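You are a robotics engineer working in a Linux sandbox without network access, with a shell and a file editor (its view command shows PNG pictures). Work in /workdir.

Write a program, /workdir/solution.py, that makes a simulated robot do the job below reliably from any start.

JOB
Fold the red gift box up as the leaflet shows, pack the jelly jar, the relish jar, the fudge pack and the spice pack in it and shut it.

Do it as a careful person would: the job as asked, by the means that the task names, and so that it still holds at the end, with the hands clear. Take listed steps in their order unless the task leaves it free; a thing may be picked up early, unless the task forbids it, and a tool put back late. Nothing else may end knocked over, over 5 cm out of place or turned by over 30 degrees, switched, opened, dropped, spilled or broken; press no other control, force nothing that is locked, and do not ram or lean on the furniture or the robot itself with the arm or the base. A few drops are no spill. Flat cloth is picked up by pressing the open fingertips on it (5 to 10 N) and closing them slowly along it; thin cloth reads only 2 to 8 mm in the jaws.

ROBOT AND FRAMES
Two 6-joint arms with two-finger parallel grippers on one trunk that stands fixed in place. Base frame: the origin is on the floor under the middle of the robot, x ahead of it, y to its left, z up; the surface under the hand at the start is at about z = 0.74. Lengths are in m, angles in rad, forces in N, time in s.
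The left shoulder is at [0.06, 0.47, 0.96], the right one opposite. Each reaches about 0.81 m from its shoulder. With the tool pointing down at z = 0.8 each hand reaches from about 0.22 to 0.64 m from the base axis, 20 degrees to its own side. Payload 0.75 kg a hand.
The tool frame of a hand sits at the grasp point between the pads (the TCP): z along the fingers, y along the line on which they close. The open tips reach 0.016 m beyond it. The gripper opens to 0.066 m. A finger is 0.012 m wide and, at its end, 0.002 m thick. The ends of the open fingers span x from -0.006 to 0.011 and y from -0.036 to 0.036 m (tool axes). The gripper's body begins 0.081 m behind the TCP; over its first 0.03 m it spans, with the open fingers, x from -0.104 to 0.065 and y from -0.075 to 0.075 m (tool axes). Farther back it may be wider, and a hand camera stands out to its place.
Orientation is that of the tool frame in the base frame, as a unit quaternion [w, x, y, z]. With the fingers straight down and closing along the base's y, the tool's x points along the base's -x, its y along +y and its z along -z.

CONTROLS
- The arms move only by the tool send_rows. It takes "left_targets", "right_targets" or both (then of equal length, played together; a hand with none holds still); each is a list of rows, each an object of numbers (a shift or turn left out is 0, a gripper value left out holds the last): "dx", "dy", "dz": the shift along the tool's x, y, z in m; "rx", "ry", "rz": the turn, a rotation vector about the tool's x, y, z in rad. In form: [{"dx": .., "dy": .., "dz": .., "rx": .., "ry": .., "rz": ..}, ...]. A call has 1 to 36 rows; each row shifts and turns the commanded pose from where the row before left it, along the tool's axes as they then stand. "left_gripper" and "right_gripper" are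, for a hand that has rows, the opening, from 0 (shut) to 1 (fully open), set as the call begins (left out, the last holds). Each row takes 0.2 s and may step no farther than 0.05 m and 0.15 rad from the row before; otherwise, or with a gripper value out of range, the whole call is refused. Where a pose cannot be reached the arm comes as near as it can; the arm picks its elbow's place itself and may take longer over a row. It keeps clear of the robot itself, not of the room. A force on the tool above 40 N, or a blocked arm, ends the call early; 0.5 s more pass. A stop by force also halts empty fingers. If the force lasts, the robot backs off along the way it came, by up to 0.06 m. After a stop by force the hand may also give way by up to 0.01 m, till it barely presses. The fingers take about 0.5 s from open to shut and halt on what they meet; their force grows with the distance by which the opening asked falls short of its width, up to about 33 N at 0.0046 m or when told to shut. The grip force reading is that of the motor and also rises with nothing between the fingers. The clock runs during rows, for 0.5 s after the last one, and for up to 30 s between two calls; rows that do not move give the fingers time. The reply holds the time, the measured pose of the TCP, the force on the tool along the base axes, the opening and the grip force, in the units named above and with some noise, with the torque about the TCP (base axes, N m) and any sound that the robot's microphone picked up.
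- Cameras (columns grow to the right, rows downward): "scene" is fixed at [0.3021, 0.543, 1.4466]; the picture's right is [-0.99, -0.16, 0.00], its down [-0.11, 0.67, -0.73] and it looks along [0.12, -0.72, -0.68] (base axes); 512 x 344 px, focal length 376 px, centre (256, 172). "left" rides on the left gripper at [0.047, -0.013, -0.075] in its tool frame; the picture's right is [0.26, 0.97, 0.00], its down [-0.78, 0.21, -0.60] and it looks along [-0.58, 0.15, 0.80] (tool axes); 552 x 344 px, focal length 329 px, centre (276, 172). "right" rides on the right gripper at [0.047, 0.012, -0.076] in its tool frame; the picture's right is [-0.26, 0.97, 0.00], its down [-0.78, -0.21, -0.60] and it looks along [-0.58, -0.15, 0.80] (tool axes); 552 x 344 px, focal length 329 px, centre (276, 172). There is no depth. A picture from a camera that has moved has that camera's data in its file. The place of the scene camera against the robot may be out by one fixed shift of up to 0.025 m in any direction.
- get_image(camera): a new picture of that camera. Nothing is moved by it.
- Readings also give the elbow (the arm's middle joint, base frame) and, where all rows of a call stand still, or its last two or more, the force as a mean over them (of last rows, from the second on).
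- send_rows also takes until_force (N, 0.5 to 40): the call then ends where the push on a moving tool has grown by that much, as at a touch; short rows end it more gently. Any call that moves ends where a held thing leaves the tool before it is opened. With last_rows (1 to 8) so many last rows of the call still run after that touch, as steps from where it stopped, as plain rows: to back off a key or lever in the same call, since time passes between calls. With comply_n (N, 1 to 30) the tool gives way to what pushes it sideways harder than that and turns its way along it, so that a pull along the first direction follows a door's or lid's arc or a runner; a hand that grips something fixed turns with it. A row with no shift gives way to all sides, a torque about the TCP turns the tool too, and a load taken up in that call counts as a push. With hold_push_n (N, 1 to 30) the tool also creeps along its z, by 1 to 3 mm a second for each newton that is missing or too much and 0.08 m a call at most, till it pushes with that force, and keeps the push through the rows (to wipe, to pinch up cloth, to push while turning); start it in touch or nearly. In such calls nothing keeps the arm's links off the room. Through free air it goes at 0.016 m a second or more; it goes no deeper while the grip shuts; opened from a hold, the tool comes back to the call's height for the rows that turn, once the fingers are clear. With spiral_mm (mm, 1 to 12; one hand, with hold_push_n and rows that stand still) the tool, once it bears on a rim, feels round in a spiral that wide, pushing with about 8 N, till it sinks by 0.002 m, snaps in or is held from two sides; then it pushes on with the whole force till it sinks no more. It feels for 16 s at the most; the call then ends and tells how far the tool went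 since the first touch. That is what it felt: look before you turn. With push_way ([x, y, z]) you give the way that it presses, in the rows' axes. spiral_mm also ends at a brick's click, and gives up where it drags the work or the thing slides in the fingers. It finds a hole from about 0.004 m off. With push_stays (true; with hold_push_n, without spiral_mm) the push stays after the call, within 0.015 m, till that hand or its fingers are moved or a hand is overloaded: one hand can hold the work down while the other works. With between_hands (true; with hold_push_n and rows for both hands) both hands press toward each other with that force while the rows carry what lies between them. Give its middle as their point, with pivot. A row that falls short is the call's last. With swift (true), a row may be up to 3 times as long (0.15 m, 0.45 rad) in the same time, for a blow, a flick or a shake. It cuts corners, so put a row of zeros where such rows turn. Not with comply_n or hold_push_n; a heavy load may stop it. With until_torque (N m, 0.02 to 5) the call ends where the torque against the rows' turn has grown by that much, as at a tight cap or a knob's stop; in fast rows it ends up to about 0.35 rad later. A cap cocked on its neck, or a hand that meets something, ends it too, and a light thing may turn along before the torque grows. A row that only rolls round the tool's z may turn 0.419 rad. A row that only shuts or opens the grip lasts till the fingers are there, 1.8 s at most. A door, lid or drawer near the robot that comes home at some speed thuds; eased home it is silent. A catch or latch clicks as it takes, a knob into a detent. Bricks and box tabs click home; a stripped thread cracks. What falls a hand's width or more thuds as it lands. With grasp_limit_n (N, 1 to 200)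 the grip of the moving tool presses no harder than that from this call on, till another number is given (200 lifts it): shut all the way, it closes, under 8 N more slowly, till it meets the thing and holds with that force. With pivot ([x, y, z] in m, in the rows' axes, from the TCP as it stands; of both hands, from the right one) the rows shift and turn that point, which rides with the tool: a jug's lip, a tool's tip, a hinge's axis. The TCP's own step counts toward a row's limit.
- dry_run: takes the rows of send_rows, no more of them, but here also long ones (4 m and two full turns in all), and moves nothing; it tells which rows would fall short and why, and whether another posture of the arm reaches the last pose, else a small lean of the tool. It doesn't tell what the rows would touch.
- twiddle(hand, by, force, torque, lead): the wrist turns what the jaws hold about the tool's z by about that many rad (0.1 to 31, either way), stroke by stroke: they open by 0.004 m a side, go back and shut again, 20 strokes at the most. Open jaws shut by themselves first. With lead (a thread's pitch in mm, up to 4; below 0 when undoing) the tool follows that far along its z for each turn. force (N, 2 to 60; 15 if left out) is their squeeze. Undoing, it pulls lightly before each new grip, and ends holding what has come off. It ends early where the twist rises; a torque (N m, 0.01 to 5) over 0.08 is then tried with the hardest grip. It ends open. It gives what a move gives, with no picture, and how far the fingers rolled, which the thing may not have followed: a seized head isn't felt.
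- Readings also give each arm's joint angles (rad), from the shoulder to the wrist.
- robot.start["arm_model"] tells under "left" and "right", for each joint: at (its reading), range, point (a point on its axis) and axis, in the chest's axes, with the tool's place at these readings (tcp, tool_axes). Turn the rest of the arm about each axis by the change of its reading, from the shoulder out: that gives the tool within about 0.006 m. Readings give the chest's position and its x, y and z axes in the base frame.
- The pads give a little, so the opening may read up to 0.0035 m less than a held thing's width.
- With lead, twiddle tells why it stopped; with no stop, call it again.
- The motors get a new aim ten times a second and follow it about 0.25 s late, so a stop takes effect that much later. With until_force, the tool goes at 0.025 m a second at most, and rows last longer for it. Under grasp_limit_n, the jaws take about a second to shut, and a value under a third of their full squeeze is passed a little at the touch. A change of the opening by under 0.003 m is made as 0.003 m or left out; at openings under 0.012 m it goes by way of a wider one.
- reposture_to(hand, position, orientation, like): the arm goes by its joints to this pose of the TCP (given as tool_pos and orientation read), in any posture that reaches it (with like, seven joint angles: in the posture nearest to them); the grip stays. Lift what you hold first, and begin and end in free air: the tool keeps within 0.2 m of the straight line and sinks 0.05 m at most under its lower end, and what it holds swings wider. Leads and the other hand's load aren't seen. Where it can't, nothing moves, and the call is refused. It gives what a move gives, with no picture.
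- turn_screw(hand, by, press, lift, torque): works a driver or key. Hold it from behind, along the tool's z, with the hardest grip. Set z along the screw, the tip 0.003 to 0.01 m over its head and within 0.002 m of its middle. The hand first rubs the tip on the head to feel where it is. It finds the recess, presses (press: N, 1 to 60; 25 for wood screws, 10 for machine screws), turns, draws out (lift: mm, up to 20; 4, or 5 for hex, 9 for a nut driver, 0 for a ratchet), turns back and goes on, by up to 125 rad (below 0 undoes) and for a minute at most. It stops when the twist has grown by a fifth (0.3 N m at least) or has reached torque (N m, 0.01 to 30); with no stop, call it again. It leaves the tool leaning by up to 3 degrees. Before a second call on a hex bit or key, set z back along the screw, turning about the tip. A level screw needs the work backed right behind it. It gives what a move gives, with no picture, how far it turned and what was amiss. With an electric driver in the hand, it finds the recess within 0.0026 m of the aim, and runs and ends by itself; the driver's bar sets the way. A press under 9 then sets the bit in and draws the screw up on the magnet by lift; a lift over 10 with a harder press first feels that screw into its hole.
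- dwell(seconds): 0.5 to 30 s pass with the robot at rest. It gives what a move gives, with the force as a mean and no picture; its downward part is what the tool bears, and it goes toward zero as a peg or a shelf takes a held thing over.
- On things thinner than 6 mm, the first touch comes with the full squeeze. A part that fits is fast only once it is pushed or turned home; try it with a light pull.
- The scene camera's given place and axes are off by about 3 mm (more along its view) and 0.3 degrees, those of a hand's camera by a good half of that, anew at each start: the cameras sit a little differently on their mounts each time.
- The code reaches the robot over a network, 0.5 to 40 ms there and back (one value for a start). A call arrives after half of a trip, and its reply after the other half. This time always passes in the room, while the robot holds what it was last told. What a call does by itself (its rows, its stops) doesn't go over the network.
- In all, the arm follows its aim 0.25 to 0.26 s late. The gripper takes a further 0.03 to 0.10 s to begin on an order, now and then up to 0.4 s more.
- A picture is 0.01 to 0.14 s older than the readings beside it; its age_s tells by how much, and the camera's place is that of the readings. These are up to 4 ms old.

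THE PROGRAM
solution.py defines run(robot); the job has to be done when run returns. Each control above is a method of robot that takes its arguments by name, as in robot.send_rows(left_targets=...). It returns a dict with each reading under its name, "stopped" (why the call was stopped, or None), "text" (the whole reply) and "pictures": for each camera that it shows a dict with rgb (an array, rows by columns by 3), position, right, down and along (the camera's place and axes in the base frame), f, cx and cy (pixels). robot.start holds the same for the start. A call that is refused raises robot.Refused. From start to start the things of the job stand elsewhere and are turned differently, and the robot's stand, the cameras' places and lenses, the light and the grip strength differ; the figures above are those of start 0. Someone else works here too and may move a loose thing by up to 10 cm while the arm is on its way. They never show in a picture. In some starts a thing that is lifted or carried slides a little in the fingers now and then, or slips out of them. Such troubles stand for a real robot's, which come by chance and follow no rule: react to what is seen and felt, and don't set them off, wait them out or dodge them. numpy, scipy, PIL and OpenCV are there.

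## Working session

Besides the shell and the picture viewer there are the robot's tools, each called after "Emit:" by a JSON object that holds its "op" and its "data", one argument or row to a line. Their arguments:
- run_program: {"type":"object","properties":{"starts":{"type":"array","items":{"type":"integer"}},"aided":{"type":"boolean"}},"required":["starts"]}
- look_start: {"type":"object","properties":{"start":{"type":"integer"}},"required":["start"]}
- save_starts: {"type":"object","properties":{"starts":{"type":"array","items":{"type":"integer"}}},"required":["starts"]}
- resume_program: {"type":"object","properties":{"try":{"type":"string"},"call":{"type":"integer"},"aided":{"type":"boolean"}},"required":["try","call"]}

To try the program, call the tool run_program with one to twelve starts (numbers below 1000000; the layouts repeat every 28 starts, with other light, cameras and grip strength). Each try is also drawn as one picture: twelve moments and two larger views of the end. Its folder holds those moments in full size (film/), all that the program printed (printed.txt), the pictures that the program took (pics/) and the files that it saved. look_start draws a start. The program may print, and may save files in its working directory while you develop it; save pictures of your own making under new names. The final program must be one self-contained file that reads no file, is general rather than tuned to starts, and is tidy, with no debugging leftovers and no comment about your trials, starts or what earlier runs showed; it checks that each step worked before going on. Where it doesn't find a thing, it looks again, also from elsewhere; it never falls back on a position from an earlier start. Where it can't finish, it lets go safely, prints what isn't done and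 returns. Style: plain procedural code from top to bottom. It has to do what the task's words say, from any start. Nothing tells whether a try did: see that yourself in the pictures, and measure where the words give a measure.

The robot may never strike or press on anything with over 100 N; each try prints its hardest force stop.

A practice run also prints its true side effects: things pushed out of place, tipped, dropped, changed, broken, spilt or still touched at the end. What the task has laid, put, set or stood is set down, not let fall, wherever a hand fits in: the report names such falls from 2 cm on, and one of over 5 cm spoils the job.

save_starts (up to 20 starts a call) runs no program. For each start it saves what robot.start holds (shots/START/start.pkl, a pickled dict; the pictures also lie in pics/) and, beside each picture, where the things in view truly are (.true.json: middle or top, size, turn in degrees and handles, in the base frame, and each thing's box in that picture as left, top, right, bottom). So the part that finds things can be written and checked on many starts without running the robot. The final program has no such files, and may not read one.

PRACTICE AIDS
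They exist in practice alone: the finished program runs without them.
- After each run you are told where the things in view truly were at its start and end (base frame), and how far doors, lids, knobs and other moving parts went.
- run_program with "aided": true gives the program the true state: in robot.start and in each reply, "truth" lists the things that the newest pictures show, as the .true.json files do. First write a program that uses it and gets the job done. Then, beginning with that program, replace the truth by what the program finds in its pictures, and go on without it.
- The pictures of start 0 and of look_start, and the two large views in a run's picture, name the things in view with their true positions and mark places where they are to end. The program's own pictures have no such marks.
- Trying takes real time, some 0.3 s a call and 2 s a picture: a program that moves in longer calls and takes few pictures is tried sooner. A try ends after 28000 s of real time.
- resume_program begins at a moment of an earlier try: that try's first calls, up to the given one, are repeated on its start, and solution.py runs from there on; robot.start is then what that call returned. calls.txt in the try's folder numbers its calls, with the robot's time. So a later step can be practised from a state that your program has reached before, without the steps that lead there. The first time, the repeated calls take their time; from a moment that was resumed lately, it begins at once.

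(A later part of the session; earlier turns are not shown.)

```bash
cd /workdir && grep -n "" runs/078_start112/calls.txt | awk '{print $2, $4}' | sed -n '462,492p' | tr '\n' ';'; echo;  grep -n "" runs/078_start111/calls.txt | awk '{print $2, $4}' | sed -n '470,502p' | tr '\n' ';'; echo; grep -n "" runs/078_start113/calls.txt | awk '{print $2, $4}' | tail -30 | tr '\n' ';'; head -3 runs/078_start112/calls.txt
```

```text
890.6 get_image;890.6 get_image;892.1 send_rows;896.8 send_rows;899.5 send_rows;901.7 send_rows;903.2 send_rows;904.6 send_rows;906.3 send_rows;907.8 send_rows;909.3 send_rows;910.8 send_rows;912.2 send_rows;913.5 send_rows;917.0 dwell;919.2 send_rows;924.1 send_rows;925.1 send_rows;926.4 send_rows;927.1 send_rows;932.3 send_rows;932.4 get_image;932.4 get_image;932.5 get_image;938.1 send_rows;939.8 send_rows;941.2 send_rows;946.7 send_rows;948.6 send_rows;950.0 send_rows;951.5 send_rows;
867.6 send_rows;872.5 send_rows;875.2 send_rows;877.4 send_rows;878.8 send_rows;880.7 send_rows;882.6 send_rows;884.1 send_rows;885.5 send_rows;886.9 send_rows;888.2 send_rows;889.5 send_rows;893.0 dwell;895.2 send_rows;900.1 send_rows;901.0 send_rows;902.3 send_rows;903.0 send_rows;908.2 send_rows;908.2 get_image;908.2 get_image;908.3 get_image;914.3 send_rows;916.0 send_rows;917.4 send_rows;922.9 send_rows;924.7 send_rows;926.1 send_rows;927.6 send_rows;929.0 send_rows;930.4 send_rows;931.8 send_rows;933.4 send_rows;
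830.4 send_rows;836.9 dwell;838.4 send_rows;839.4 send_rows;840.9 send_rows;845.4 send_rows;845.4 get_image;845.5 get_image;847.0 send_rows;851.9 send_rows;854.5 send_rows;856.8 send_rows;858.4 send_rows;859.9 send_rows;861.9 send_rows;863.3 send_rows;864.9 send_rows;866.3 send_rows;867.6 send_rows;868.9 send_rows;872.4 dwell;874.5 send_rows;879.7 send_rows;880.6 send_rows;881.9 send_rows;882.6 send_rows;887.8 send_rows;887.8 get_image;887.9 get_image;887.9 get_image;1 3.6 s send_rows
2 3.6 s get_image
3 3.7 s get_image
```

```bash
cd /workdir; ls; cat src/f_lid.py
```

```text
dev
exp
old
pics
runs
shots
solution.py
src
start0
v


# ---------------------------------------------------------------- the lid

# Rows of: the lid's angle, the tuck flap's angle, how far from its crease a finger pushes the flap, and the finger gap.
CLOSING = [(15, 68, 0.043, 0.057), (32, 84, 0.043, 0.057), (43, 104, 0.043, 0.057), (50, 124, 0.043, 0.05), (58, 128, 0.041, 0.047),
           (66, 122, 0.034, 0.047), (73, 111, 0.025, 0.051), (79, 98, 0.016, 0.055)]


def tuck_grip(hand, lid, tuck):
    R, shift = box_panels(lid=lid, tuck=tuck)['tuck'][:2]
    return at_tip(R @ [0.296, SIDE[hand] * 0.063, CARD / 2] + shift, R @ axes_from([-cos(65), -SIDE[hand] * sin(65), 0], [0, 0, SIDE[hand]]))


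def hold_tuck(robot, hand):
    """Pinches the flat tuck flap, which holds the lid for the other hand."""
    take_hold(robot, hand, lambda: tuck_grip(hand, 0, 0), 0.06, 0.05, 0.2)


def fold_wing(robot, hand):
    """Sweeps a wing of the lid round with the shut fingers, far enough for it to stay square; again if the box gave way."""
    name, angles = hand + ' wing', np.linspace(-30, 148, 17)
    for _ in range(4):
        poses = [in_box(hand, (0.064 - 0.045 * sin(a), 0.087 + 0.045 * cos(a), 0.135), lean(hand, np.interp(a, [40, 110], [0, 30]), 60, 90)) for a in angles]
        pushes = [np.interp(a, [-10, 20, 100, 148], [0, 3, 3, 1]) * box_way(hand, [-cos(a), -sin(a), 0]) for a in angles]
        box['angles'][name], origin = 88, box['origin']
        sweep(robot, hand, poses, shifted(poses[0], box_way(hand, [0, 0.06, 0.03])), 0.15, pushes)
        go_home(robot, hand, 0.15)
        if look(robot, [hand], name)[name] > 72 and np.linalg.norm(box['origin'] - origin) < 0.009:
            return
    if box['angles'][name] <= 72:
        raise Stuck(f'the {hand} wing does not stay in')


def hold_wall(robot, hand):
    press(robot, {hand: on_wall(hand)}, {hand: 0.05}, 0.12, 14)


def crease_tuck(robot, hand):
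    """Bends the pinched tuck flap square to the lid and lets it go."""
    moving(lambda s: dict(box['angles'], lid=-8 * s, tuck=98 * s))  #dev
    move(robot, hand, [tuck_grip(hand, -8 * s, 98 * s) for s in np.linspace(0, 1, 16)[1:]])
    wait(robot, SETTING / 2)
    snap(robot, 'scene'); say('  bent', hand)  #dev
    moving(lambda s: dict(box['angles'], lid=-8 + 8 * s, tuck=98 - 38 * s))  #dev
    move(robot, hand, [tuck_grip(hand, -8 + 8 * s, 98 - 38 * s) for s in np.linspace(0, 1, 6)[1:]])
    box['angles'].update(lid=0, tuck=56)
    let_go(robot, hand, 0.06)
    go_home(robot, hand, 0.2)
    if look(robot, [hand], 'tuck')['tuck'] < 30:
        raise Stuck('the tuck flap does not stay bent')


def lid_point(name, u, lid, tuck=0):
    """A point of the outer face of the lid or the tuck flap, in the box frame."""
    R, shift = placements(np.zeros(3), np.eye(3), {'back': 90, 'lid': lid, 'tuck': tuck})[name][:2]
    return R @ [u, 0, 0] + shift


def across_lid(hand, ahead, inward):
    return turn([0, np.radians(-ahead), 0]) @ lean(hand, 0, inward, -90)


def over_corner(hand, lid, tuck, radius, opening):
    """The pose with the near fingertip on the tuck flap, so far from its crease, and the far one on the lid or above it."""
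    near = lid_point('tuck', 0.2536 + radius, lid, tuck)
    far = min((lid_point('lid', u, lid) for u in np.arange(0.17, 0.24, 0.0005)), key=lambda p: abs(np.linalg.norm(p - near) - opening))
    ahead = max(10, np.degrees(np.arctan2(far[2] - near[2], far[0] - near[0])))
    return in_box(hand, near, across_lid(hand, ahead, np.interp(lid, [0, 55], [24, 12])), opening / 2)


def tuck_in(robot, hand):
    """One finger pushes the tuck flap round and in behind the front wall, the other presses the lid down."""
    lid, tuck = np.clip(box['angles']['lid'], 0, 56), np.clip(box['angles']['tuck'], 30, 64)
    path = np.array([(lid, tuck, *CLOSING[0][2:])] + [(max(lid - 6, row[0]), *row[1:]) for row in CLOSING])
    travel(robot, {hand: raised(over_corner(hand, *path[0]), 0.025)}, {hand: path[0, 3]}, 0.26)
    for a, b in zip(path, path[1:]):
        moving(lambda s: dict(box['angles'], lid=a[0] + s * (b[0] - a[0]), tuck=a[1] + s * (b[1] - a[1])))  #dev
        move(robot, hand, [over_corner(hand, *(a + (b - a) * s)) for s in (0.25, 0.5, 0.75, 1)], b[3], 0.01)
        snap(robot, 'scene'); say('  at %d %d' % tuple(b[:2]), hand, b[3] / 2)  #dev
    on_lid = [in_box(hand, lid_point('lid', 0.205, angle), across_lid(hand, ahead, 12), -path[-1, 3] / 2) for angle, ahead in ((83, 0), (86, -5), (90, -5))]
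    box['angles'].update(lid=90, tuck=90)
    move(robot, hand, on_lid, step=0.006)
    move(robot, hand, on_lid[-1:] * 4, push=DOWN * 9)
    snap(robot, 'scene'); say('  pressed', hand, -0.0275)  #dev
    wait(robot, SETTING / 4)
    move(robot, hand, [raised(on_lid[-1], 0.09)], step=0.012)
    go_home(robot, hand, 0.17)


def shut_lid(robot):
    """Steps 6 and 7 of the leaflet."""
    square_up(robot, WORK_PLACE, on_wall)
    hold_tuck(robot, 'left')
    fold_wing(robot, 'right')
    let_go(robot, 'left', 0.09)
    find_box(robot)
    hold_tuck(robot, 'right')
    fold_wing(robot, 'left')
    mark('wings')  #dev
    hold_wall(robot, 'left')
    crease_tuck(robot, 'right')
    mark('creased')  #dev
    for _ in range(4):
        tuck_in(robot, 'right')
        let_go(robot, 'left', 0.06, 0.05)
        if find_box(robot, 'lid', 'tuck')['lid'] > 82 and box['angles']['tuck'] > 75:
            return
        hold_wall(robot, 'left')
    raise Stuck('the lid does not stay shut')


# ---------------------------------------------------------------- the job

def withdraw(robot):
    """Lets go of everything and takes both hands clear."""
    for hand in HANDS:
        if not arm[hand]['push'].any():
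            restart_from_reading(hand)
        if arm[hand]['goal'][0][2] < TABLE + 0.17 or gap(hand) < 0.01:
            let_go(robot, hand, 0.07, max(0.03, gap(hand) + 0.01))
    for hand in HANDS:
        go_home(robot, hand)


def run(robot):
    steps = [('find the box, the jars and the packs', survey), ('make room on the table', clear_table), ('fold the box', fold_tray),
             ('pack the jars and the packs', pack_all), ('shut the lid', shut_lid)]
    set_up(robot)
    for done, (_, step) in enumerate(steps):
        try:
            step(robot)
            mark('step%d' % done)  #dev
        except (Stuck, robot.Refused) as trouble:
            print(f'Stopped: {trouble}. Not done: ' + '; '.join(words for words, _ in steps[done:]) + '.')
            try:
                withdraw(robot)
            except (Stuck, robot.Refused) as further:
                print(f'The hands are not quite clear: {further}.')
            return
    print('The box is folded, packed and shut.')
```

```bash
cd /workdir; cat src/e_items.py; ls -d tries/* 2>/dev/null | tail -15; ls
```

```text
# ---------------------------------------------------------------- handling the jars and packs

PAD = np.array([0.0038, 0, 0.008])
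SLOTS = {'jelly jar': (0.031, 0.031), 'relish jar': (0.031, -0.031), 'fudge pack': (-0.027, 0.03), 'spice pack': (-0.027, -0.03)}


def hand_for(name):
    return min(HANDS, key=lambda hand: bearing(hand, items[name]['place'])[1] - 0.08 * SIDE[hand] * np.sign(SLOTS[name][1]))


def item_grip(name, place, heading, tilt, back):
    """The pose that holds a thing standing at a place. The tool leans along the heading; its back is turned by `back`."""
    R = yawed(heading) @ lean('left', tilt, 0, back)
    return place + [0, 0, 0.022 if items[name]['size'][2] > 0.03 else 0.013] - R @ PAD, R


def eyeing(grip):
    """The pose from which the hand's camera has the thing of this grip in full view."""
    return raised(shifted(grip, grip[1] @ [0.025, 0, -0.06]), 0.012)


def opening_for(name):
    return min(FULL_GAP, items[name]['size'][1] + 0.022)


def box_points(placed):
    return np.vstack([EDGES[name][:, :3] @ placed[name][0].T + placed[name][1] for name in PANELS])


def obstacles(name):
    """Points on all that a hand with this thing must keep clear of."""
    card = box_points(box_panels())
    points = [table['leaflet'], card[card[:, 2] > TABLE + 0.02]]
    for other, item in items.items():
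        if other != name:
            top = grid(item['place'] + [0, 0, item['size'][2]], 0.036, 0.006)
            points.append(top[outside(item, top) < 0.002])
    return np.vstack(points)


def clearance(pose, opening, points):
    """Roughly how far the fingers and the gripper's body are from the nearest of some points."""
    x, y, z = ((points - pose[0]) @ pose[1]).T
    back = TIP[2] - z
    parts = ([-back, back - 0.1, np.abs(x - 0.002) - 0.007 - 0.33 * back, np.abs(y) - opening / 2 - 0.002 - np.minimum(0.4 * back, 0.026)],
             [0.09 - back, np.abs(x) - 0.036, np.abs(y) - 0.078],
             [0.09 - back, back - 0.12, np.abs(x - 0.048) - 0.018, np.abs(y) - 0.028],
             [0.112 - back, back - 0.17, np.abs(x + 0.07) - 0.04, np.abs(y) - 0.025])
    return min(np.max(part, 0).min() for part in parts)


def grip_merit(hand, name, place, heading, tilt, back, points):
    """The room round a grip, up to what is enough; None if it is out of reach."""
    pose = item_grip(name, place, heading, tilt, back)
    for q in (posture(hand, other) for other in (raised(pose, 0.08), raised(eyeing(pose), 0.02), drawn_back(pose, -0.01))):
        if q is None or q[5] < 0.25 or abs(q[6]) > 2.85:
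            return None
    return min([0.015] + [clearance(other, opening_for(name), points) for other in (pose, raised(pose, 0.04), raised(pose, 0.08), eyeing(pose))])


def best_grip(hand, name, place, yaw, tilts, back):
    """(merit, heading, tilt) of the best grip of a thing at a place; None if there is none. With no yaw, any heading will do."""
    points, straight, found = obstacles(name), bearing(hand, place)[0] + SIDE[hand] * 25, []
    if yaw is None:
        headings = [straight + SIDE[hand] * more for more in (0, 20, -20, 40, -40, 60, 80)]
    else:
        headings = [straight + (yaw - straight + 90) % 180 - 90 + more for more in ((0, 180) if back else (0, 12, -12))]
    for tilt in tilts:
        for heading in headings:
            merit = grip_merit(hand, name, place, heading, tilt, back, points)
            if merit is not None:
                found.append((merit - 0.0002 * len(found), heading, tilt))
                if merit > 0.012:
                    return found[-1]
    return max(found, default=None)


def grip_in_place(hand, name, tilts, back):
    return best_grip(hand, name, items[name]['place'], None if items[name]['round'] else items[name]['yaw'], tilts, back)


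def seek_item(robot, name):
    """Finds a thing that is not where it was thought to be, looking from one place after another."""
    views = []
    for count, places in enumerate((SEARCH[3:0:-1], SEARCH[:1] + SEARCH[4:])):
        views += views_from(robot, places) + [take_view(robot, 'scene')]
        found = locate(views, name, items[name]['place'], 0.55 if count else 0.15)
        say('  sought %s %s' % (name, found and found['place']))  #dev
        if found:
            items[name] = found
            return
    raise Stuck(f'the {name} is not to be found')


def see_item(robot, hand, name, around, span=0.035):
    views = [take_view(robot, hand)]
    return best_match(name, [match(views, name, around, span, tipped) for tipped in stances(name)])


def wide_of_box(hand, pose):
    """The pose, moved out so far that the hand can pass the lid and its wings if they stand."""
    return shifted(pose, [-0.01, SIDE[hand] * max(0, 0.27 - SIDE[hand] * pose[0][1]) * (box['angles']['back'] > 45), 0])


def reach_over(robot, hand, pose, opening):
    """Takes the empty hand to a pose over the table."""
    if arm[OTHER[hand]]['goal'][0][0] > 0.45:
        go_back(robot, OTHER[hand])
    travel(robot, {hand: wide_of_box(hand, raised(pose, 0.02))}, {hand: opening}, 0.10)
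    move(robot, hand, [pose] * 2)


def go_back(robot, hand):
    travel(robot, {hand: wide_of_box(hand, raised(arm[hand]['goal'], 0.01))})
    go_home(robot, hand, 0.11)


def holds(hand):
    return 0.015 < gap(hand) < 0.052


def pick(robot, hand, name, heading, tilt, back):
    """Looks at the thing from close above and takes it. True if it is in the hand; else its place is found anew."""
    item = items[name]
    above = eyeing(item_grip(name, item['place'], heading, tilt, back))
    reach_over(robot, hand, above, opening_for(name))
    seen = see_item(robot, hand, name, item['place'])
    if seen:
        items[name], twist = seen, 0 if seen['round'] else (seen['yaw'] - item['yaw'] + 90) % 180 - 90
        grip = item_grip(name, seen['place'], heading + twist, tilt, back)
        if np.linalg.norm(seen['place'] - item['place']) > 0.015 or seen['tipped'] != item['tipped'] or abs(twist) > 12 or posture(hand, grip) is None:
            return False
        move(robot, hand, [raised(grip, 0.04), grip, grip], step=0.012)
        if true_pose(hand)[0][2] < grip[0][2] + 0.008:
            move(robot, hand, [grip] * 5, 0, grasp_limit_n=18)
            say('  took ' + name, hand)  #dev
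            if holds(hand):
                return True
        move(robot, hand, [grip] * 2 + [above], FULL_GAP, grasp_limit_n=200)
    go_back(robot, hand)
    seek_item(robot, name)
    return False


def carry(robot, hand, poses):
    return drive(robot, {hand: poses}, carrying=True) and holds(hand)


def set_down(robot, hand, pose, height):
    """Lowers the held thing until it stands, lets it go and rises. True if it was held to the last."""
    move(robot, hand, [raised(pose, 0.012)], step=0.015)
    move(robot, hand, [pose, pose], step=0.004)
    say('  down', hand)  #dev
    pose, held = arm[hand]['goal'], holds(hand)
    move(robot, hand, [pose] * 3, max(gap(hand), 0.035) + 0.009, grasp_limit_n=200)
    move(robot, hand, [raised(pose, height)], step=0.015)
    anchor(hand)
    return held


def recover(robot, hand, name):
    """After a carry that was stopped: puts down what is still held, and finds the thing again."""
    if holds(hand):
        p, R = arm[hand]['goal']
        set_down(robot, hand, (np.array([p[0], p[1], TABLE + 0.03]), R), 0.09)
    move(robot, hand, [arm[hand]['goal']], FULL_GAP, grasp_limit_n=200)
    go_back(robot, hand)
    seek_item(robot, name)


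def draw_nearer(robot, hand, name):
    """Slides a thing that can't be gripped where it lies nearer, under the pressed fingertips."""
    top = items[name]['place'] + [0, 0, items[name]['size'][2]]
    pull = 0.06 * unit([0.3, SIDE[hand] * table[hand][0], top[2]] - top)
    reach_over(robot, hand, raised(fingertips_on(hand, top), 0.04), 0)
    move(robot, hand, [fingertips_on(hand, top)] * 3, step=0.008, push=DOWN * 4)
    move(robot, hand, [fingertips_on(hand, top + pull)] * 2, step=0.008, push=DOWN * 5)
    move(robot, hand, [raised(arm[hand]['goal'], 0.07)], FULL_GAP, 0.015)
    say('  drew ' + name, hand)  #dev
    go_back(robot, hand)
    seek_item(robot, name)


def shift_item(robot, hand, name, spot):
    """Stands a thing on another spot of the table, or at least gets nearer to doing so."""
    for tilt in (5, 12, 19, 26, 33):
        start, end = grip_in_place(hand, name, [tilt], 0), best_grip(hand, name, spot, None, [tilt], 0)
        if start and end and (min(start[0], end[0]) > 0.003 or tilt == 33):
            break
    else:
        draw_nearer(robot, hand, name)
        return
    if not pick(robot, hand, name, start[1], tilt, 0):
        return
    lifted, pose = raised(arm[hand]['goal'], 0.05), item_grip(name, spot, end[1], tilt, 0)
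    if not carry(robot, hand, through(hand, [lifted, wide_of_box(hand, lifted), raised(pose, 0.05)], 0.025)):
        recover(robot, hand, name)
        return
    set_down(robot, hand, pose, 0.045)
    move(robot, hand, [eyeing(pose)] * 2)
    items[name] = see_item(robot, hand, name, spot) or dict(items[name], place=spot, yaw=end[1])


def room_from_work(name, spots):
    """How far a thing at each of these spots is from where the blank and the hands will sweep the table, and from behind the box."""
    x, w = spots[:, 0], np.abs(spots[:, 1])
    swept = np.vstack([box_points(placements(box['origin'] + (FLAT_PLACE - box['origin']) * share, yawed((1 - share) * box_yaw()), {}))
                       for share in np.linspace(0, 1, 9)])
    rooms = [np.maximum(x - (0.565 if 'jar' in name else 0.545), w - 0.305), np.maximum(x - 0.46, w - 0.40), w - 0.16,
             cKDTree(swept).query(spots)[0] - 0.005]
    return np.min(rooms, 0) - (0.025 if 'jar' in name else 0.035)


def parking_spot(hand, name):
    """A spot out of the way that is on the table, within reach and clear of the leaflet and the other things."""
    spots = grid(np.array([0.55, SIDE[hand] * 0.32, TABLE]), 0.13, 0.005).reshape(-1, 3)
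    w, distance, (used, edge) = np.abs(spots[:, 1]), bearing(hand, spots)[1], table[hand]
    rooms = [room_from_work(name, spots), 2 * (edge - 0.025 - w), 0.66 - distance, cKDTree(table['leaflet']).query(spots)[0] - 0.05]
    rooms += [np.linalg.norm(spots - item['place'], axis=1) - 0.068 for other, item in items.items() if other != name]
    merit = np.minimum(np.min(rooms, 0), 0.008) - 0.02 * np.maximum(w - used, 0) - 0.01 * distance
    return spots[merit.argmax()]


def clear_table(robot):
    """Stands the jars and packs out of the way of the folding."""
    for _ in range(14):
        in_the_way = [name for name in items if room_from_work(name, items[name]['place'][None])[0] < -0.006]
        if not in_the_way:
            return
        name = max(in_the_way, key=lambda name: items[name]['place'][0])
        hand = hand_for(name)
        shift_item(robot, hand, name, parking_spot(hand, name))
    raise Stuck('the things cannot be put out of the way')


def in_the_box(place):
    return (np.abs(box['axes'].T @ (place - box['origin']))[:2] < [0.058, 0.085]).all()


def put_in(robot, hand, name, tilt):
    """Carries the held thing round to its slot in the box and sets it down there."""
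    slot = box['origin'] + box['axes'] @ [*SLOTS[name], CARD]
    pose = item_grip(name, slot, box_yaw() + SIDE[hand] * 4 * ('jar' in name), tilt, 180)
    above, lifted = raised(pose, 0.08), raised(arm[hand]['goal'], 0.05)
    aside = np.array([0.40, SIDE[hand] * 0.26, lifted[0][2]]), lifted[1]
    beside = shifted(above, box_way(hand, [-0.02, 0.15, 0]))
    if not (carry(robot, hand, through(hand, [lifted, wide_of_box(hand, lifted), aside], 0.025)) and carry(robot, hand, swing(hand, beside) + [beside])):
        recover(robot, hand, name)
        return
    expected = slot + beside[0] - pose[0] + true_pose(hand)[0] - beside[0]
    held = see_item(robot, hand, name, expected, 0.02)
    if held:
        pose = shifted(pose, box['axes'][:, 0] * (box['axes'][:, 0] @ (expected - held['place'])))
    say('  in hand %s' % (held and np.round((held['place'] - expected) * 1000, 1),))  #dev
    if not carry(robot, hand, through(hand, [shifted(raised(pose, 0.08), box_way(hand, [-0.01, 0, 0])), raised(pose, 0.08)], 0.025)):
        recover(robot, hand, name)
        return
    placed = set_down(robot, hand, pose, 0.08)
    seen = see_item(robot, hand, name, slot)
    move(robot, hand, [beside])
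    if seen or placed:
        items[name] = seen or dict(items[name], place=slot, yaw=box_yaw())
    else:
        seek_item(robot, name)


def pack(robot, name):
    """Packs one thing. The hand holds it with the camera ahead, so that the hand's back clears the lid."""
    tilt = 28 if 'jar' in name else 4
    for _ in range(7):
        if in_the_box(items[name]['place']):
            return
        hand = hand_for(name)
        grip = grip_in_place(hand, name, [tilt], 180)
        if not grip or grip[0] < 0.002:
            shift_item(robot, hand, name, np.array([0.42, SIDE[hand] * 0.225, TABLE]))
        elif pick(robot, hand, name, grip[1], tilt, 180):
            put_in(robot, hand, name, tilt)
    if not in_the_box(items[name]['place']):
        raise Stuck(f'the {name} cannot be packed')


def pack_all(robot):
    for name in SIZES:
        square_up(robot, WORK_PLACE, on_wall, 1.7)
        pack(robot, name)
        find_box(robot)
        mark(name)  #dev
dev
exp
old
pics
runs
shots
solution.py
src
start0
v
```

```bash
cd /workdir; cat src/d_fold.py; ls runs | tail -30
```

```text
# ---------------------------------------------------------------- basic moves

FLAT_PLACE, WORK_PLACE = np.array([0.28, 0.0, TABLE]), np.array([0.42, 0.0, TABLE])
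SETTING = 12


def travel(robot, poses, gaps=None, height=0.10):
    """Takes one hand or both up, across and down to their poses, touching nothing."""
    def clear(pose):
        return raised(pose, max(0, TABLE + height - pose[0][2]))
    low = {hand: through(hand, [clear(arm[hand]['goal'])], 0.025) for hand in poses if arm[hand]['goal'][0][2] < TABLE + height - 0.005}
    if low:
        drive(robot, low)
    if not drive(robot, {hand: swing(hand, clear(pose)) + line(clear(pose), pose, 0.025) + [pose] for hand, pose in poses.items()}, gaps):
        raise Stuck('a hand met something on its way')
    for hand in poses:
        anchor(hand)


def go_home(robot, hand, height=0.14):
    travel(robot, {hand: rest_pose(hand)}, {hand: FULL_GAP}, height)


def let_go(robot, hand, distance, opening=0.04):
    """Eases off, opens the fingers and draws back along them."""
    pose = arm[hand]['goal']
    move(robot, hand, [pose] * 2)
    move(robot, hand, [pose, pose, drawn_back(pose, distance)], opening, grasp_limit_n=200)
    anchor(hand)


def press(robot, poses, gaps=None, height=0.10, force=16):
    """Sets the fingertips of one hand or both on the card and presses down. The shoulder's friction shows in the reading."""
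    travel(robot, {hand: raised(pose, 0.01) for hand, pose in poses.items()}, gaps, height)
    paths = {hand: line(raised(pose, 0.01), pose, 0.005) + [pose] * 3 for hand, pose in poses.items()}
    drive(robot, paths, None, {hand: [DOWN * force * share for share in (0, 0, 0.4, 0.8, 1)] for hand in poses})
    for _ in range(3):
        lacks = {hand: force + 6 * arm[hand]['way'][1] - arm[hand]['reading']['wrist_force'][2] for hand in poses}
        paths = {hand: [arm[hand]['goal']] * 3 for hand in poses if abs(lacks[hand]) > 6}
        if not paths:
            break
        drive(robot, paths, None, {hand: arm[hand]['push'] + DOWN * 0.7 * lacks[hand] for hand in paths})


def bearing(hand, point):
    """Direction in degrees and distance of a point, or of many, from the hand's shoulder."""
    away = (point - forward(hand, arm[hand]['q'])[2][0])[..., :2]
    return np.degrees(np.arctan2(away[..., 1], away[..., 0])), np.linalg.norm(away, axis=-1)


def fingertips_on(hand, point):
    """The pose with the shut fingertips at a point, leaning away from the shoulder the more the farther off it is."""
    heading, distance = bearing(hand, point)
    return at_tip(point, yawed(heading) @ lean(hand, np.interp(distance, [0.42, 0.7], [5, 33]), 0))


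def box_way(hand, vector):
    return box['axes'] @ (np.array(vector) * [1, SIDE[hand], 1])


def box_yaw():
    return np.degrees(turn_between(np.eye(3), box['axes'])[2])


def on_blank(hand):
    """The pose that presses on the flat back wall or, where that is too far off, on the side flap."""
    point = box['origin'] + box_way(hand, [0.11, 0.095, CARD])
    return fingertips_on(hand, point if bearing(hand, point)[1] < 0.65 else box['origin'] + box_way(hand, [0.04, 0.19, CARD]))


def on_side_flap(hand):
    """The pose with both open fingertips on the hand's flat side flap."""
    return in_box(hand, (0.0, 0.185, CARD), lean(hand, 0, 22, 90))


def on_wall(hand):
    """The pose with both open fingertips on the top of the hand's side wall."""
    return in_box(hand, (-0.02, 0.097, 0.068), lean(hand, 0, 40, -90))


def drag(robot, place, flat):
    """Slides the box square to a place under the pressed fingertips of both hands."""
    start, yaw = box['origin'], box_yaw()
    count = int(np.ceil(max(np.linalg.norm(place - start) / 0.012, abs(yaw) / 3, 3)))
    paths, pushes = {}, {}
    for hand in HANDS:
        p, R = arm[hand]['goal']
        tip, paths[hand] = p + R @ TIP, []
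        for share in np.arange(1, count + 1) / count:
            point = start + (place - start) * share + yawed(-share * yaw) @ (tip - start)
            paths[hand].append(fingertips_on(hand, point) if flat else at_tip(point, yawed(-share * yaw) @ R))
        pushes[hand] = arm[hand]['push'] + 4 * (point - tip) / max(np.linalg.norm(point - tip), 0.02)
    if drive(robot, paths, None, pushes):
        box.update(origin=place, axes=np.eye(3))
    drive(robot, {hand: through(hand, [arm[hand]['goal']] * 2 + [raised(arm[hand]['goal'], 0.02)], 0.01) for hand in HANDS})


def square_up(robot, place, hold, leeway=1):
    """Brings the box to a place where both hands can work on it; `hold` gives the pose in which a hand presses on it."""
    for attempt in range(7):
        off = max(np.linalg.norm(box['origin'] - place) / 0.012, abs(box_yaw()) / 4)
        if off < max(leeway, 1 + attempt / 6):
            return
        aimed_at, flat = box['origin'], hold is on_blank
        press(robot, {hand: hold(hand) for hand in HANDS}, dict.fromkeys(HANDS, 0 if flat else 0.055), 0.12, 10)
        if measure([take_view(robot, 'scene')], ()) > 0.3 and np.linalg.norm(box['origin'] - aimed_at) < 0.012:
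            drag(robot, place, flat)
        find_box(robot)
        say('  dragged')  #dev
    raise Stuck('the box does not slide to its place')


def arc(hinge, way, radius, angle):
    """A point of a flap that lay flat from its hinge in a direction (u, w), now folded up by an angle."""
    return np.array([*(np.array(hinge) + np.array(way) * radius * cos(angle)), CARD / 2 + radius * sin(angle)])


def prise(robot, hand, hinge, way, length, R, angle, force):
    """Lifts a flat flap by pressing a fingertip against its edge, while the other hand holds the box."""
    def tip(radius, a):
        return in_box(hand, arc(hinge, way, radius, a) - [0, 0, CARD / 2], R, FULL_GAP / 2)

    def inward(a):
        return box_way(hand, arc(hinge, way, 0, a) - arc(hinge, way, 1, a))
    travel(robot, {hand: raised(tip(length + 0.008, 0), 0.012)}, {hand: FULL_GAP}, 0.07)
    look(robot, [hand])
    move(robot, hand, [tip(length + 0.008, 0)] * 2, step=0.006, push=DOWN * 4)
    move(robot, hand, [tip(length, 0)] * 3, step=0.003, push=DOWN * 6 + (force + 2) * inward(0))
    say('  butt', hand, 0.033)  #dev
    angles = np.linspace(4, angle, int(angle / 6) + 1)
    drive(robot, {hand: [tip(length - np.interp(a, [50, 85], [0, 0.008]), a) for a in angles]}, None,
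          {hand: [force * np.interp(a, [30, 70], [1, 0]) * inward(a) for a in angles]})
    snap(robot, hand); say('  up', hand, 0.033)  #dev
    move(robot, hand, [tip(length + 0.004, angle * 0.65), tip(length + 0.022, angle * 0.45)], step=0.012)
    anchor(hand)


def pinch(robot, hand, pose):
    """Moves in and shuts the fingers on a panel. True if it is between them."""
    move(robot, hand, [pose], step=0.015)
    move(robot, hand, [pose] * 3, 0, grasp_limit_n=200)
    say('  pinch', hand)  #dev
    return 0.0008 < gap(hand) < 0.006


def take_hold(robot, hand, grip, distance, opening, height):
    """Pinches a standing panel at the pose that a function gives, coming from a distance along the fingers."""
    for _ in range(3):
        travel(robot, {hand: drawn_back(grip(), distance)}, {hand: opening}, height)
        if pinch(robot, hand, grip()):
            return
        let_go(robot, hand, distance, opening)
        look(robot, [hand], 'front', 'back')
    raise Stuck(f'the {hand} hand gets no hold of the box')


# ---------------------------------------------------------------- the front and back walls

WAY = {'back': 1, 'front': -1}
# For each wall, rows of: its angle, its ear's angle and how far the box has slid ahead. The ear's angle keeps the wrist in its range.
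BENDS = {'back': [(0, 48, 0), (30, 43, 0), (60, 28, 0.015), (90, 6, 0.07), (120, -16, 0.135), (146, -31, 0.14)],
         'front': [(0, 80, 0), (30, 76, 0), (60, 50, 0), (90, 12, 0), (120, -14, 0), (156, -34, 0)]}


def ear_grip(hand, end, wall, ear, ahead=0.0, inset=0.022):
    """The pose that holds the hand's ear of the front or back wall, with the creases at these angles and the box so far ahead."""
    side, way, name = SIDE[hand], WAY[end], f'{hand} {end} ear'
    R, shift = placements(box['origin'] + [ahead, 0, 0], box['axes'], {end: wall, name: ear})[name][:2]
    return at_tip(R @ [way * 0.105, side * (0.095 + inset), CARD / 2] + shift, R @ axes_from([-way * sin(36), -side * cos(36), 0], [0, 0, way * side]))


def take_ear(robot, hand, end):
    """Lifts an ear of a flat wall and pinches it."""
    def along_ear(inset):
        p, R = ear_grip(hand, end, 0, box['angles'][name], inset=inset)
        return at_tip(p + R @ TIP, ear_grip(hand, end, 0, held_at)[1])
    other, name, held_at = OTHER[hand], f'{hand} {end} ear', BENDS[end][0][1]
    press(robot, {other: in_box(other, (WAY[end] * 0.085, 0.085, CARD), lean(other, 10, 20))}, {other: 0}, 0.12, 21)
    for _ in range(6):
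        if box['angles'][name] < 35:
            prise(robot, hand, (WAY[end] * 0.09, 0.095), (0, 1), 0.0595, lean(hand, 0, 14), 100 if end == 'back' else 124, 10)
            box['angles'][name] = 48 if end == 'back' else 62
        before = along_ear(0.075)
        drive(robot, {hand: swing(hand, raised(before, 0.03)) + line(raised(before, 0.03), before, 0.015)}, {hand: 0.04})
        anchor(hand)
        if look(robot, [hand], name)[name] >= 35:
            move(robot, hand, [along_ear(0.075), along_ear(0.04)], step=0.012)
            move(robot, hand, [ear_grip(hand, end, 0, held_at, inset=inset) for inset in (0.03, 0.022)], 0.016, step=0.005)
            if pinch(robot, hand, arm[hand]['goal']):
                return
            let_go(robot, hand, 0.06)
    raise Stuck(f'the {end} wall cannot be lifted')


def fold_wall(robot, hand, end):
    """Bends the front or back wall past upright by its ear, so that it springs back to about upright.
    The other hand goes along on its side flap, or the whole box might swing round instead."""
    def carried(wall):
        return raised(ear_grip(hand, end, wall, np.interp(wall, walls, ears), np.interp(wall, walls, aheads)), 0.002)
    other, (walls, ears, aheads) = OTHER[hand], np.array(BENDS[end]).T
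    take_ear(robot, hand, end)
    press(robot, {other: in_box(other, (0, 0.205, CARD), lean(other, 0, 30, -90))}, {other: 0.04}, 0.08, 6)
    moving(lambda s: dict(box['angles'], **{end: walls[-1] * s}))  #dev
    bends = np.linspace(0, walls[-1], 49)[1:]
    along = [shifted(arm[other]['goal'], [ahead, 0, 0]) for ahead in np.interp(bends, walls, aheads)]
    drive(robot, {hand: [carried(wall) for wall in bends], other: along}, None, {other: arm[other]['push']}, easing=True)
    box['origin'], aheads = box['origin'] + [aheads[-1], 0, 0], 0 * aheads
    wait(robot, SETTING)
    snap(robot, 'scene'); say('  held', hand)  #dev
    moving(lambda s: dict(box['angles'], **{end: walls[-1] + (90 - walls[-1]) * s}))  #dev
    move(robot, hand, [carried(wall) for wall in np.linspace(walls[-1], 90, 10)[1:]])
    box['angles'].update({end: 0.65 * walls[-1] - 14, f'{hand} {end} ear': 7})
    let_go(robot, hand, 0.06)
    if find_box(robot, end)[end] < 50:
        raise Stuck(f'the {end} wall does not stay up')


# ---------------------------------------------------------------- the ears

def front_grip(hand, angle=89):
    R, shift = box_panels(front=angle)['front'][:2]
    return at_tip(R @ [-0.102, SIDE[hand] * 0.047, CARD / 2] + shift, R @ axes_from([cos(30), -SIDE[hand] * sin(30), 0], [0, 0, -SIDE[hand]]))


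def hold_front(robot, hand):
    """Pinches the front wall from above and presses it down, which holds the box for the other hand."""
    take_hold(robot, hand, lambda: front_grip(hand), 0.05, 0.04, 0.13)
    move(robot, hand, [arm[hand]['goal']] * 3, push=DOWN * 13)
    box['angles']['front'] = 89


def sweep(robot, hand, poses, approach, height, push=(0, 0, 0)):
    """Pushes a flap round with the shut fingers, holds it until the crease has set and draws back."""
    travel(robot, {hand: approach}, {hand: 0}, height)
    move(robot, hand, poses[:1], step=0.02)
    move(robot, hand, poses, push=push)
    wait(robot, SETTING)
    snap(robot, 'scene'); say('  over', hand)  #dev
    back = poses[::-2][:4]
    move(robot, hand, back + [drawn_back(back[-1], 0.06)])


def fold_ear(robot, hand, end):
    way, poses = WAY[end], []
    hinge = way * (0.064 + 0.026 * cos(box['angles'][end]))
    for a in np.linspace(-25 if end == 'back' else -42, 143, 17):
        point = (hinge - way * 0.047 * sin(a), 0.095 + 0.047 * cos(a), 0.027)
        if end == 'back':
            poses.append(in_box(hand, point, lean(hand, np.interp(a, [40, 110], [5, 14]), 51, np.interp(a, [30, 120], [190, 165]))))
        else:
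            poses.append(in_box(hand, point, lean(hand, 0, 22, -80)))
    box['angles'][f'{hand} {end} ear'] = 90
    sweep(robot, hand, poses, drawn_back(poses[0], 0.05), 0.13)


def front_ear_is_in(view):
    """Whether the pale cut edge of the front ear shows against the red floor; its red faces can't be told from it."""
    name = view['camera'] + ' front ear'
    R, shift = box_panels(**{name: 95})[name][:2]
    top = EDGES[name][(np.abs(EDGES[name][:, :2]) > [0.112, 0.1]).all(1), None, :3]
    strip = (top + np.linspace([0, 0, -0.012], [0, 0, 0.015], 55)) @ R.T + shift
    return shown(view, view['red'] < 0.2, strip).max(1).mean() > 0.35


def fold_ears(robot, hand):
    """Folds in both ears on the hand's side, while the other hand holds the box."""
    hold_front(robot, OTHER[hand])
    look(robot, [hand])
    ends = ['back', 'front']
    for _ in range(3):
        for end in ends:
            fold_ear(robot, hand, end)
        travel(robot, {hand: in_box(hand, (-0.01, 0.17, 0.13), lean(hand, 0, 10, 90))}, {hand: FULL_GAP}, 0.13)
        views = [take_view(robot, camera) for camera in ('scene', hand)]
        measure(views, [hand + ' back ear'])
        ends = [end for end, done in (('back', box['angles'][hand + ' back ear'] > 55), ('front', front_ear_is_in(views[1]))) if not done]
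        say('  ears left to do %s, front %.0f' % (ends, box['angles']['front']))  #dev
        if not ends:
            return
    raise Stuck(f'the {hand} ears do not stay in')


# ---------------------------------------------------------------- the side walls

def back_grip(hand, angle):
    R, shift = box_panels(back=angle)['back'][:2]
    return at_tip(R @ [0.141, SIDE[hand] * 0.068, CARD / 2] + shift, R @ axes_from([-sin(18), -SIDE[hand] * cos(18), 0], [0, 0, -SIDE[hand]]))


def lean_back_wall(robot, hand, angle):
    move(robot, hand, [arm[hand]['goal']] * 2 + [back_grip(hand, a) for a in np.linspace(box['angles']['back'], angle, 4)], push=DOWN * 9)
    box['angles']['back'] = angle


def hold_back(robot, hand):
    """Pinches the lid's lower corner from the side and presses it down. The lid leans out a little, for the side flap to pass its wing."""
    take_hold(robot, hand, lambda: back_grip(hand, box['angles']['back']), 0.10, 0.05, 0.13)
    lean_back_wall(robot, hand, 87)


def astride(hand, w, z, tilt, opening=FULL_GAP):
    """The pose with the fingers closing across the side wall and the outer fingertip at (w, z)."""
    ahead = np.interp(tilt, [30, 50], [14, 4])
    return in_box(hand, (-0.026, w, z), turn([0, np.radians(-ahead), 0]) @ lean(hand, 0, tilt), opening / 2)


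def lift_side(robot, hand):
    """Lifts the side flap's edge far enough for a finger to get under it."""
    for u in (-0.04, -0.03, -0.045, -0.035, -0.04):
        prise(robot, hand, (u, 0.1667), (0, 1), 0.0668, lean(hand, 0, 14), 60, 9)
        box['angles'].update({hand + ' top': 3, hand + ' inner': 7})
        look(robot, [hand], hand + ' inner')
        if face(hand + ' inner', box_panels())[:, 2].max() > TABLE + 0.011:
            return
    raise Stuck(f'the {hand} side flap cannot be lifted')


def push_outer(robot, hand):
    """Slides the lower finger under the lifted flap and pushes the outer wall upright, from where it springs half back."""
    def under(radius, angle, tilt):
        return astride(hand, 0.0998 + radius * cos(angle), radius * sin(angle), tilt)
    travel(robot, {hand: astride(hand, 0.262, 0.006, 55)}, {hand: FULL_GAP}, 0.06)
    move(robot, hand, [astride(hand, 0.21, 0.005, 55), under(0.085, 4, 55)], step=0.012)
    move(robot, hand, [under(*point) for point in ((0.07, 11, 55), (0.056, 26, 55), (0.052, 45, 48), (0.05, 68, 38), (0.048, 87, 30))],
         step=0.01, push=box_way(hand, [0, -2, 0]))
    wait(robot, SETTING / 2)
    snap(robot, 'scene'); say('  up', hand, 0.033)  #dev
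    move(robot, hand, [under(0.05, 68, 38), under(0.055, 38, 52), astride(hand, 0.20, 0.022, 55), astride(hand, 0.245, 0.022, 55)], step=0.015)
    anchor(hand)
    box['angles'].update({hand + ' outer': 30, hand + ' top': 0, hand + ' inner': 5})


def side_is_up(robot, hand):
    return look(robot, [hand], hand + ' outer', hand + ' inner')[hand + ' outer'] > 23


def raise_side(robot, hand):
    for _ in range(4):
        if box['angles'][hand + ' outer'] < 8:
            lift_side(robot, hand)
        push_outer(robot, hand)
        if side_is_up(robot, hand):
            return
    raise Stuck(f'the {hand} side wall cannot be raised')


def roll_side(robot, hand):
    """Folds the inner wall over with the upper finger while the lower one takes the outer wall. The finger strokes
    toward the free edge as it folds, which draws the narrow top of the wall over too."""
    def over(outer, inner, radius, tilt, opening):
        top = outer + 0.3 * (inner - outer)
        w = 0.0983 + 0.0649 * cos(outer) + 0.0068 * cos(top) + radius * cos(inner) + CARD / 2 * sin(inner)
        z = CARD / 2 + 0.0649 * sin(outer) + 0.0068 * sin(top) + radius * sin(inner) - CARD / 2 * cos(inner)
        return astride(hand, w + opening * cos(tilt), z - opening * sin(tilt), tilt, opening)
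    nudging = box_way(hand, [0, -1, 0])
    move(robot, hand, [over(26, 32, 0.088, 50, FULL_GAP), over(20, 26, 0.082, 46, FULL_GAP), over(21, 30, 0.06, 46, FULL_GAP)], FULL_GAP, 0.015)
    say('  under', hand, -0.033)  #dev
    for stage in ([(26, 38, 0.056, 46), (42, 58, 0.056, 45), (60, 80, 0.055, 42), (72, 98, 0.049, 38)],
                  [(80, 118, 0.042, 35), (85, 138, 0.039, 35)], [(87, 160, 0.042, 32), (88, 182, 0.046, 30)]):
        move(robot, hand, [over(*point, FULL_GAP) for point in stage], step=0.008, push=nudging)
        snap(robot, 'scene'); say('  over', hand, -0.033)  #dev
    for inner, radius, tilt, opening in ((202, 0.049, 20, 0.054), (225, 0.052, 8, 0.042), (248, 0.053, 0, 0.026)):
        free = move(robot, hand, [over(88, inner, radius, tilt, opening)], opening, step=0.008, push=nudging)
        snap(robot, 'scene'); say('  down %d' % inner, hand, -opening / 2)  #dev
        if not free or arm[hand]['reading']['wrist_force'][2] > 22:
            raise Stuck(f'the {hand} inner wall is caught on its way down')


def lock_side(robot, hand):
    """Pinches the folded side wall and rocks the hand, which works the inner wall down stroke by stroke until its tabs
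    click home. The hand keeps its hold of the wall."""
    def rocked(angle, z=0.024):
        return in_box(hand, (-0.017, 0.0953, z), turn([SIDE[hand] * np.radians(angle), 0, 0]) @ turn([0, np.radians(-19), 0]) @ lean(hand, 0, 0))
    sounds.clear()
    move(robot, hand, [rocked(2, 0.02)] * 3, 0.026)
    for stroke in range(12):
        move(robot, hand, [rocked(-7)] * 4, 0, push=arm[hand]['push'], grasp_limit_n=200)
        say('  pinched', hand)  #dev
        if gap(hand) > 0.012:
            move(robot, hand, [rocked(3)] * 3, 0.022)
            continue
        move(robot, hand, [rocked(angle) for angle in [-7, -7, -4, -1, 2, 4, 6, 7, 8] + [9 + stroke % 4 * 0.7] * 4], push=DOWN * 15)
        say('  slid', hand)  #dev
        if 'click' in sounds:
            break
        if stroke % 3 < 2:
            move(robot, hand, [rocked(angle) for angle in (7, 7, 6, 2, -2, -5)], 0, push=DOWN * 7, grasp_limit_n=8)
        else:
            move(robot, hand, [rocked(angle) for angle in (5, -6, -6)], 0.0125)
    if 'click' not in sounds:
        raise Stuck(f'the tabs of the {hand} wall do not click home')
    move(robot, hand, [rocked(5), rocked(0), rocked(0, 0.02)], 0.0125)
    move(robot, hand, [rocked(0, 0.02)] * 5, 0, push=[DOWN * force for force in (0, 0, 0, 6, 12)], grasp_limit_n=200)
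    box['angles'].update({hand + ' outer': 90, hand + ' top': 80, hand + ' inner': 100}, back=91)


def seat_side(robot, hand):
    """Presses on the top of a locked side wall, which sinks its tabs to their full depth."""
    press(robot, {hand: in_box(hand, (-0.03, 0.094, 0.068), lean(hand, 0, 0, -90))}, {hand: 0.04}, 0.10, 14)
    say('  seated', hand); out('      top', TRUTH.get(hand + ' top', {}).get('now'))  #dev
    move(robot, hand, [arm[hand]['goal']] * 2 + [raised(arm[hand]['goal'], 0.02)], step=0.01)
    go_home(robot, hand)


def fold_tray(robot):
    """Steps 2 to 5 of the leaflet."""
    find_box(robot)
    square_up(robot, FLAT_PLACE, on_blank)
    mark('flat')  #dev
    fold_wall(robot, 'left', 'back')
    mark('back')  #dev
    square_up(robot, WORK_PLACE, on_side_flap, 1.7)
    mark('work')  #dev
    fold_wall(robot, 'right', 'front')
    square_up(robot, WORK_PLACE, on_side_flap)
    mark('front')  #dev
    fold_ears(robot, 'left')
    let_go(robot, 'right', 0.06)
    find_box(robot)
    mark('lears')  #dev
    fold_ears(robot, 'right')
    mark('rears')  #dev
    raise_side(robot, 'right')
    mark('router')  #dev
    move(robot, 'left', [front_grip('left', 95)] * 12, push=DOWN * 9)
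    box['angles']['front'] = 88
    let_go(robot, 'left', 0.06)
    snap(robot, 'scene', 'left'); say('  let go', 'left')  #dev
    go_home(robot, 'left')
    look(robot, HANDS, 'back')
    hold_back(robot, 'left')
    if not side_is_up(robot, 'right'):
        raise_side(robot, 'right')
    mark('held')  #dev
    roll_side(robot, 'right')
    lean_back_wall(robot, 'left', 93)
    mark('rolled')  #dev
    lock_side(robot, 'right')
    mark('right')  #dev
    let_go(robot, 'left', 0.11)
    go_home(robot, 'left')
    look(robot, ['left'])
    raise_side(robot, 'left')
    mark('louter')  #dev
    roll_side(robot, 'left')
    lock_side(robot, 'left')
    for hand in HANDS:
        let_go(robot, hand, 0.085)
    box['angles']['front'] = 89
    angles = find_box(robot, 'left outer', 'right outer')
    if min(angles['left outer'], angles['right outer']) < 80:
        raise Stuck('a side wall has come open again')
    for hand in HANDS:
        seat_side(robot, hand)
075_start105
075_start106
075_start107
075_start108
075_start109
076_start104
077_start84
077_start85
077_start86
077_start87
077_start88
077_start89
077_start90
077_start91
077_start92
077_start93
077_start94
077_start95
078_start110
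078_start111
078_start112
078_start113
078_start114
078_start115
078_start116
078_start117
078_start118
078_start119
078_start120
078_start121
```

```bash
cd /workdir; cat /tmp/x3.py; ls runs/078_start118 runs/078_start118/film; cat runs/078_start118/printed.txt | tail -20; ls runs/078_start118/pics | grep png | tail -30
```

```text
import sys,cv2,numpy as np
from PIL import Image
d=sys.argv[1]; ims=[]
for n in sys.argv[2:]:
    im=np.array(Image.open(f'runs/{d}/pics/{n}.png').convert('RGB')); im=np.uint8(255*(im/255)**.7)
    im=cv2.resize(im,(480,300)); cv2.putText(im,n,(3,12),0,.45,(0,255,255)); ims.append(im)
ims+=[ims[0]*0]*(-len(ims)%3)
Image.fromarray(np.vstack([np.hstack(ims[i:i+3]) for i in range(0,len(ims),3)])).save('v/a.png')
runs/078_start118:
calls.txt
film
film.png
pics
printed.txt
solution.py

runs/078_start118/film:
00_0s.png
01_30s.png
02_71s.png
03_108s.png
04_134s.png
05_192s.png
06_224s.png
07_333s.png
08_420s.png
09_449s.png
10_496s.png
11_578s.png
Stopped: the tabs of the right wall do not click home. Not done: fold the box; pack the jars and the packs; shut the lid.
155_scene.png
159_scene.png
160_right.png
167_scene.png
168_right.png
186_left.png
187_right.png
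188_scene.png
193_scene.png
194_left.png
210_scene.png
211_left.png
216_left.png
217_right.png
218_scene.png
223_scene.png
224_right.png
240_scene.png
241_right.png
243_scene.png
244_right.png
249_scene.png
250_right.png
256_scene.png
257_right.png
263_scene.png
264_left.png
265_right.png
270_scene.png
271_right.png
```

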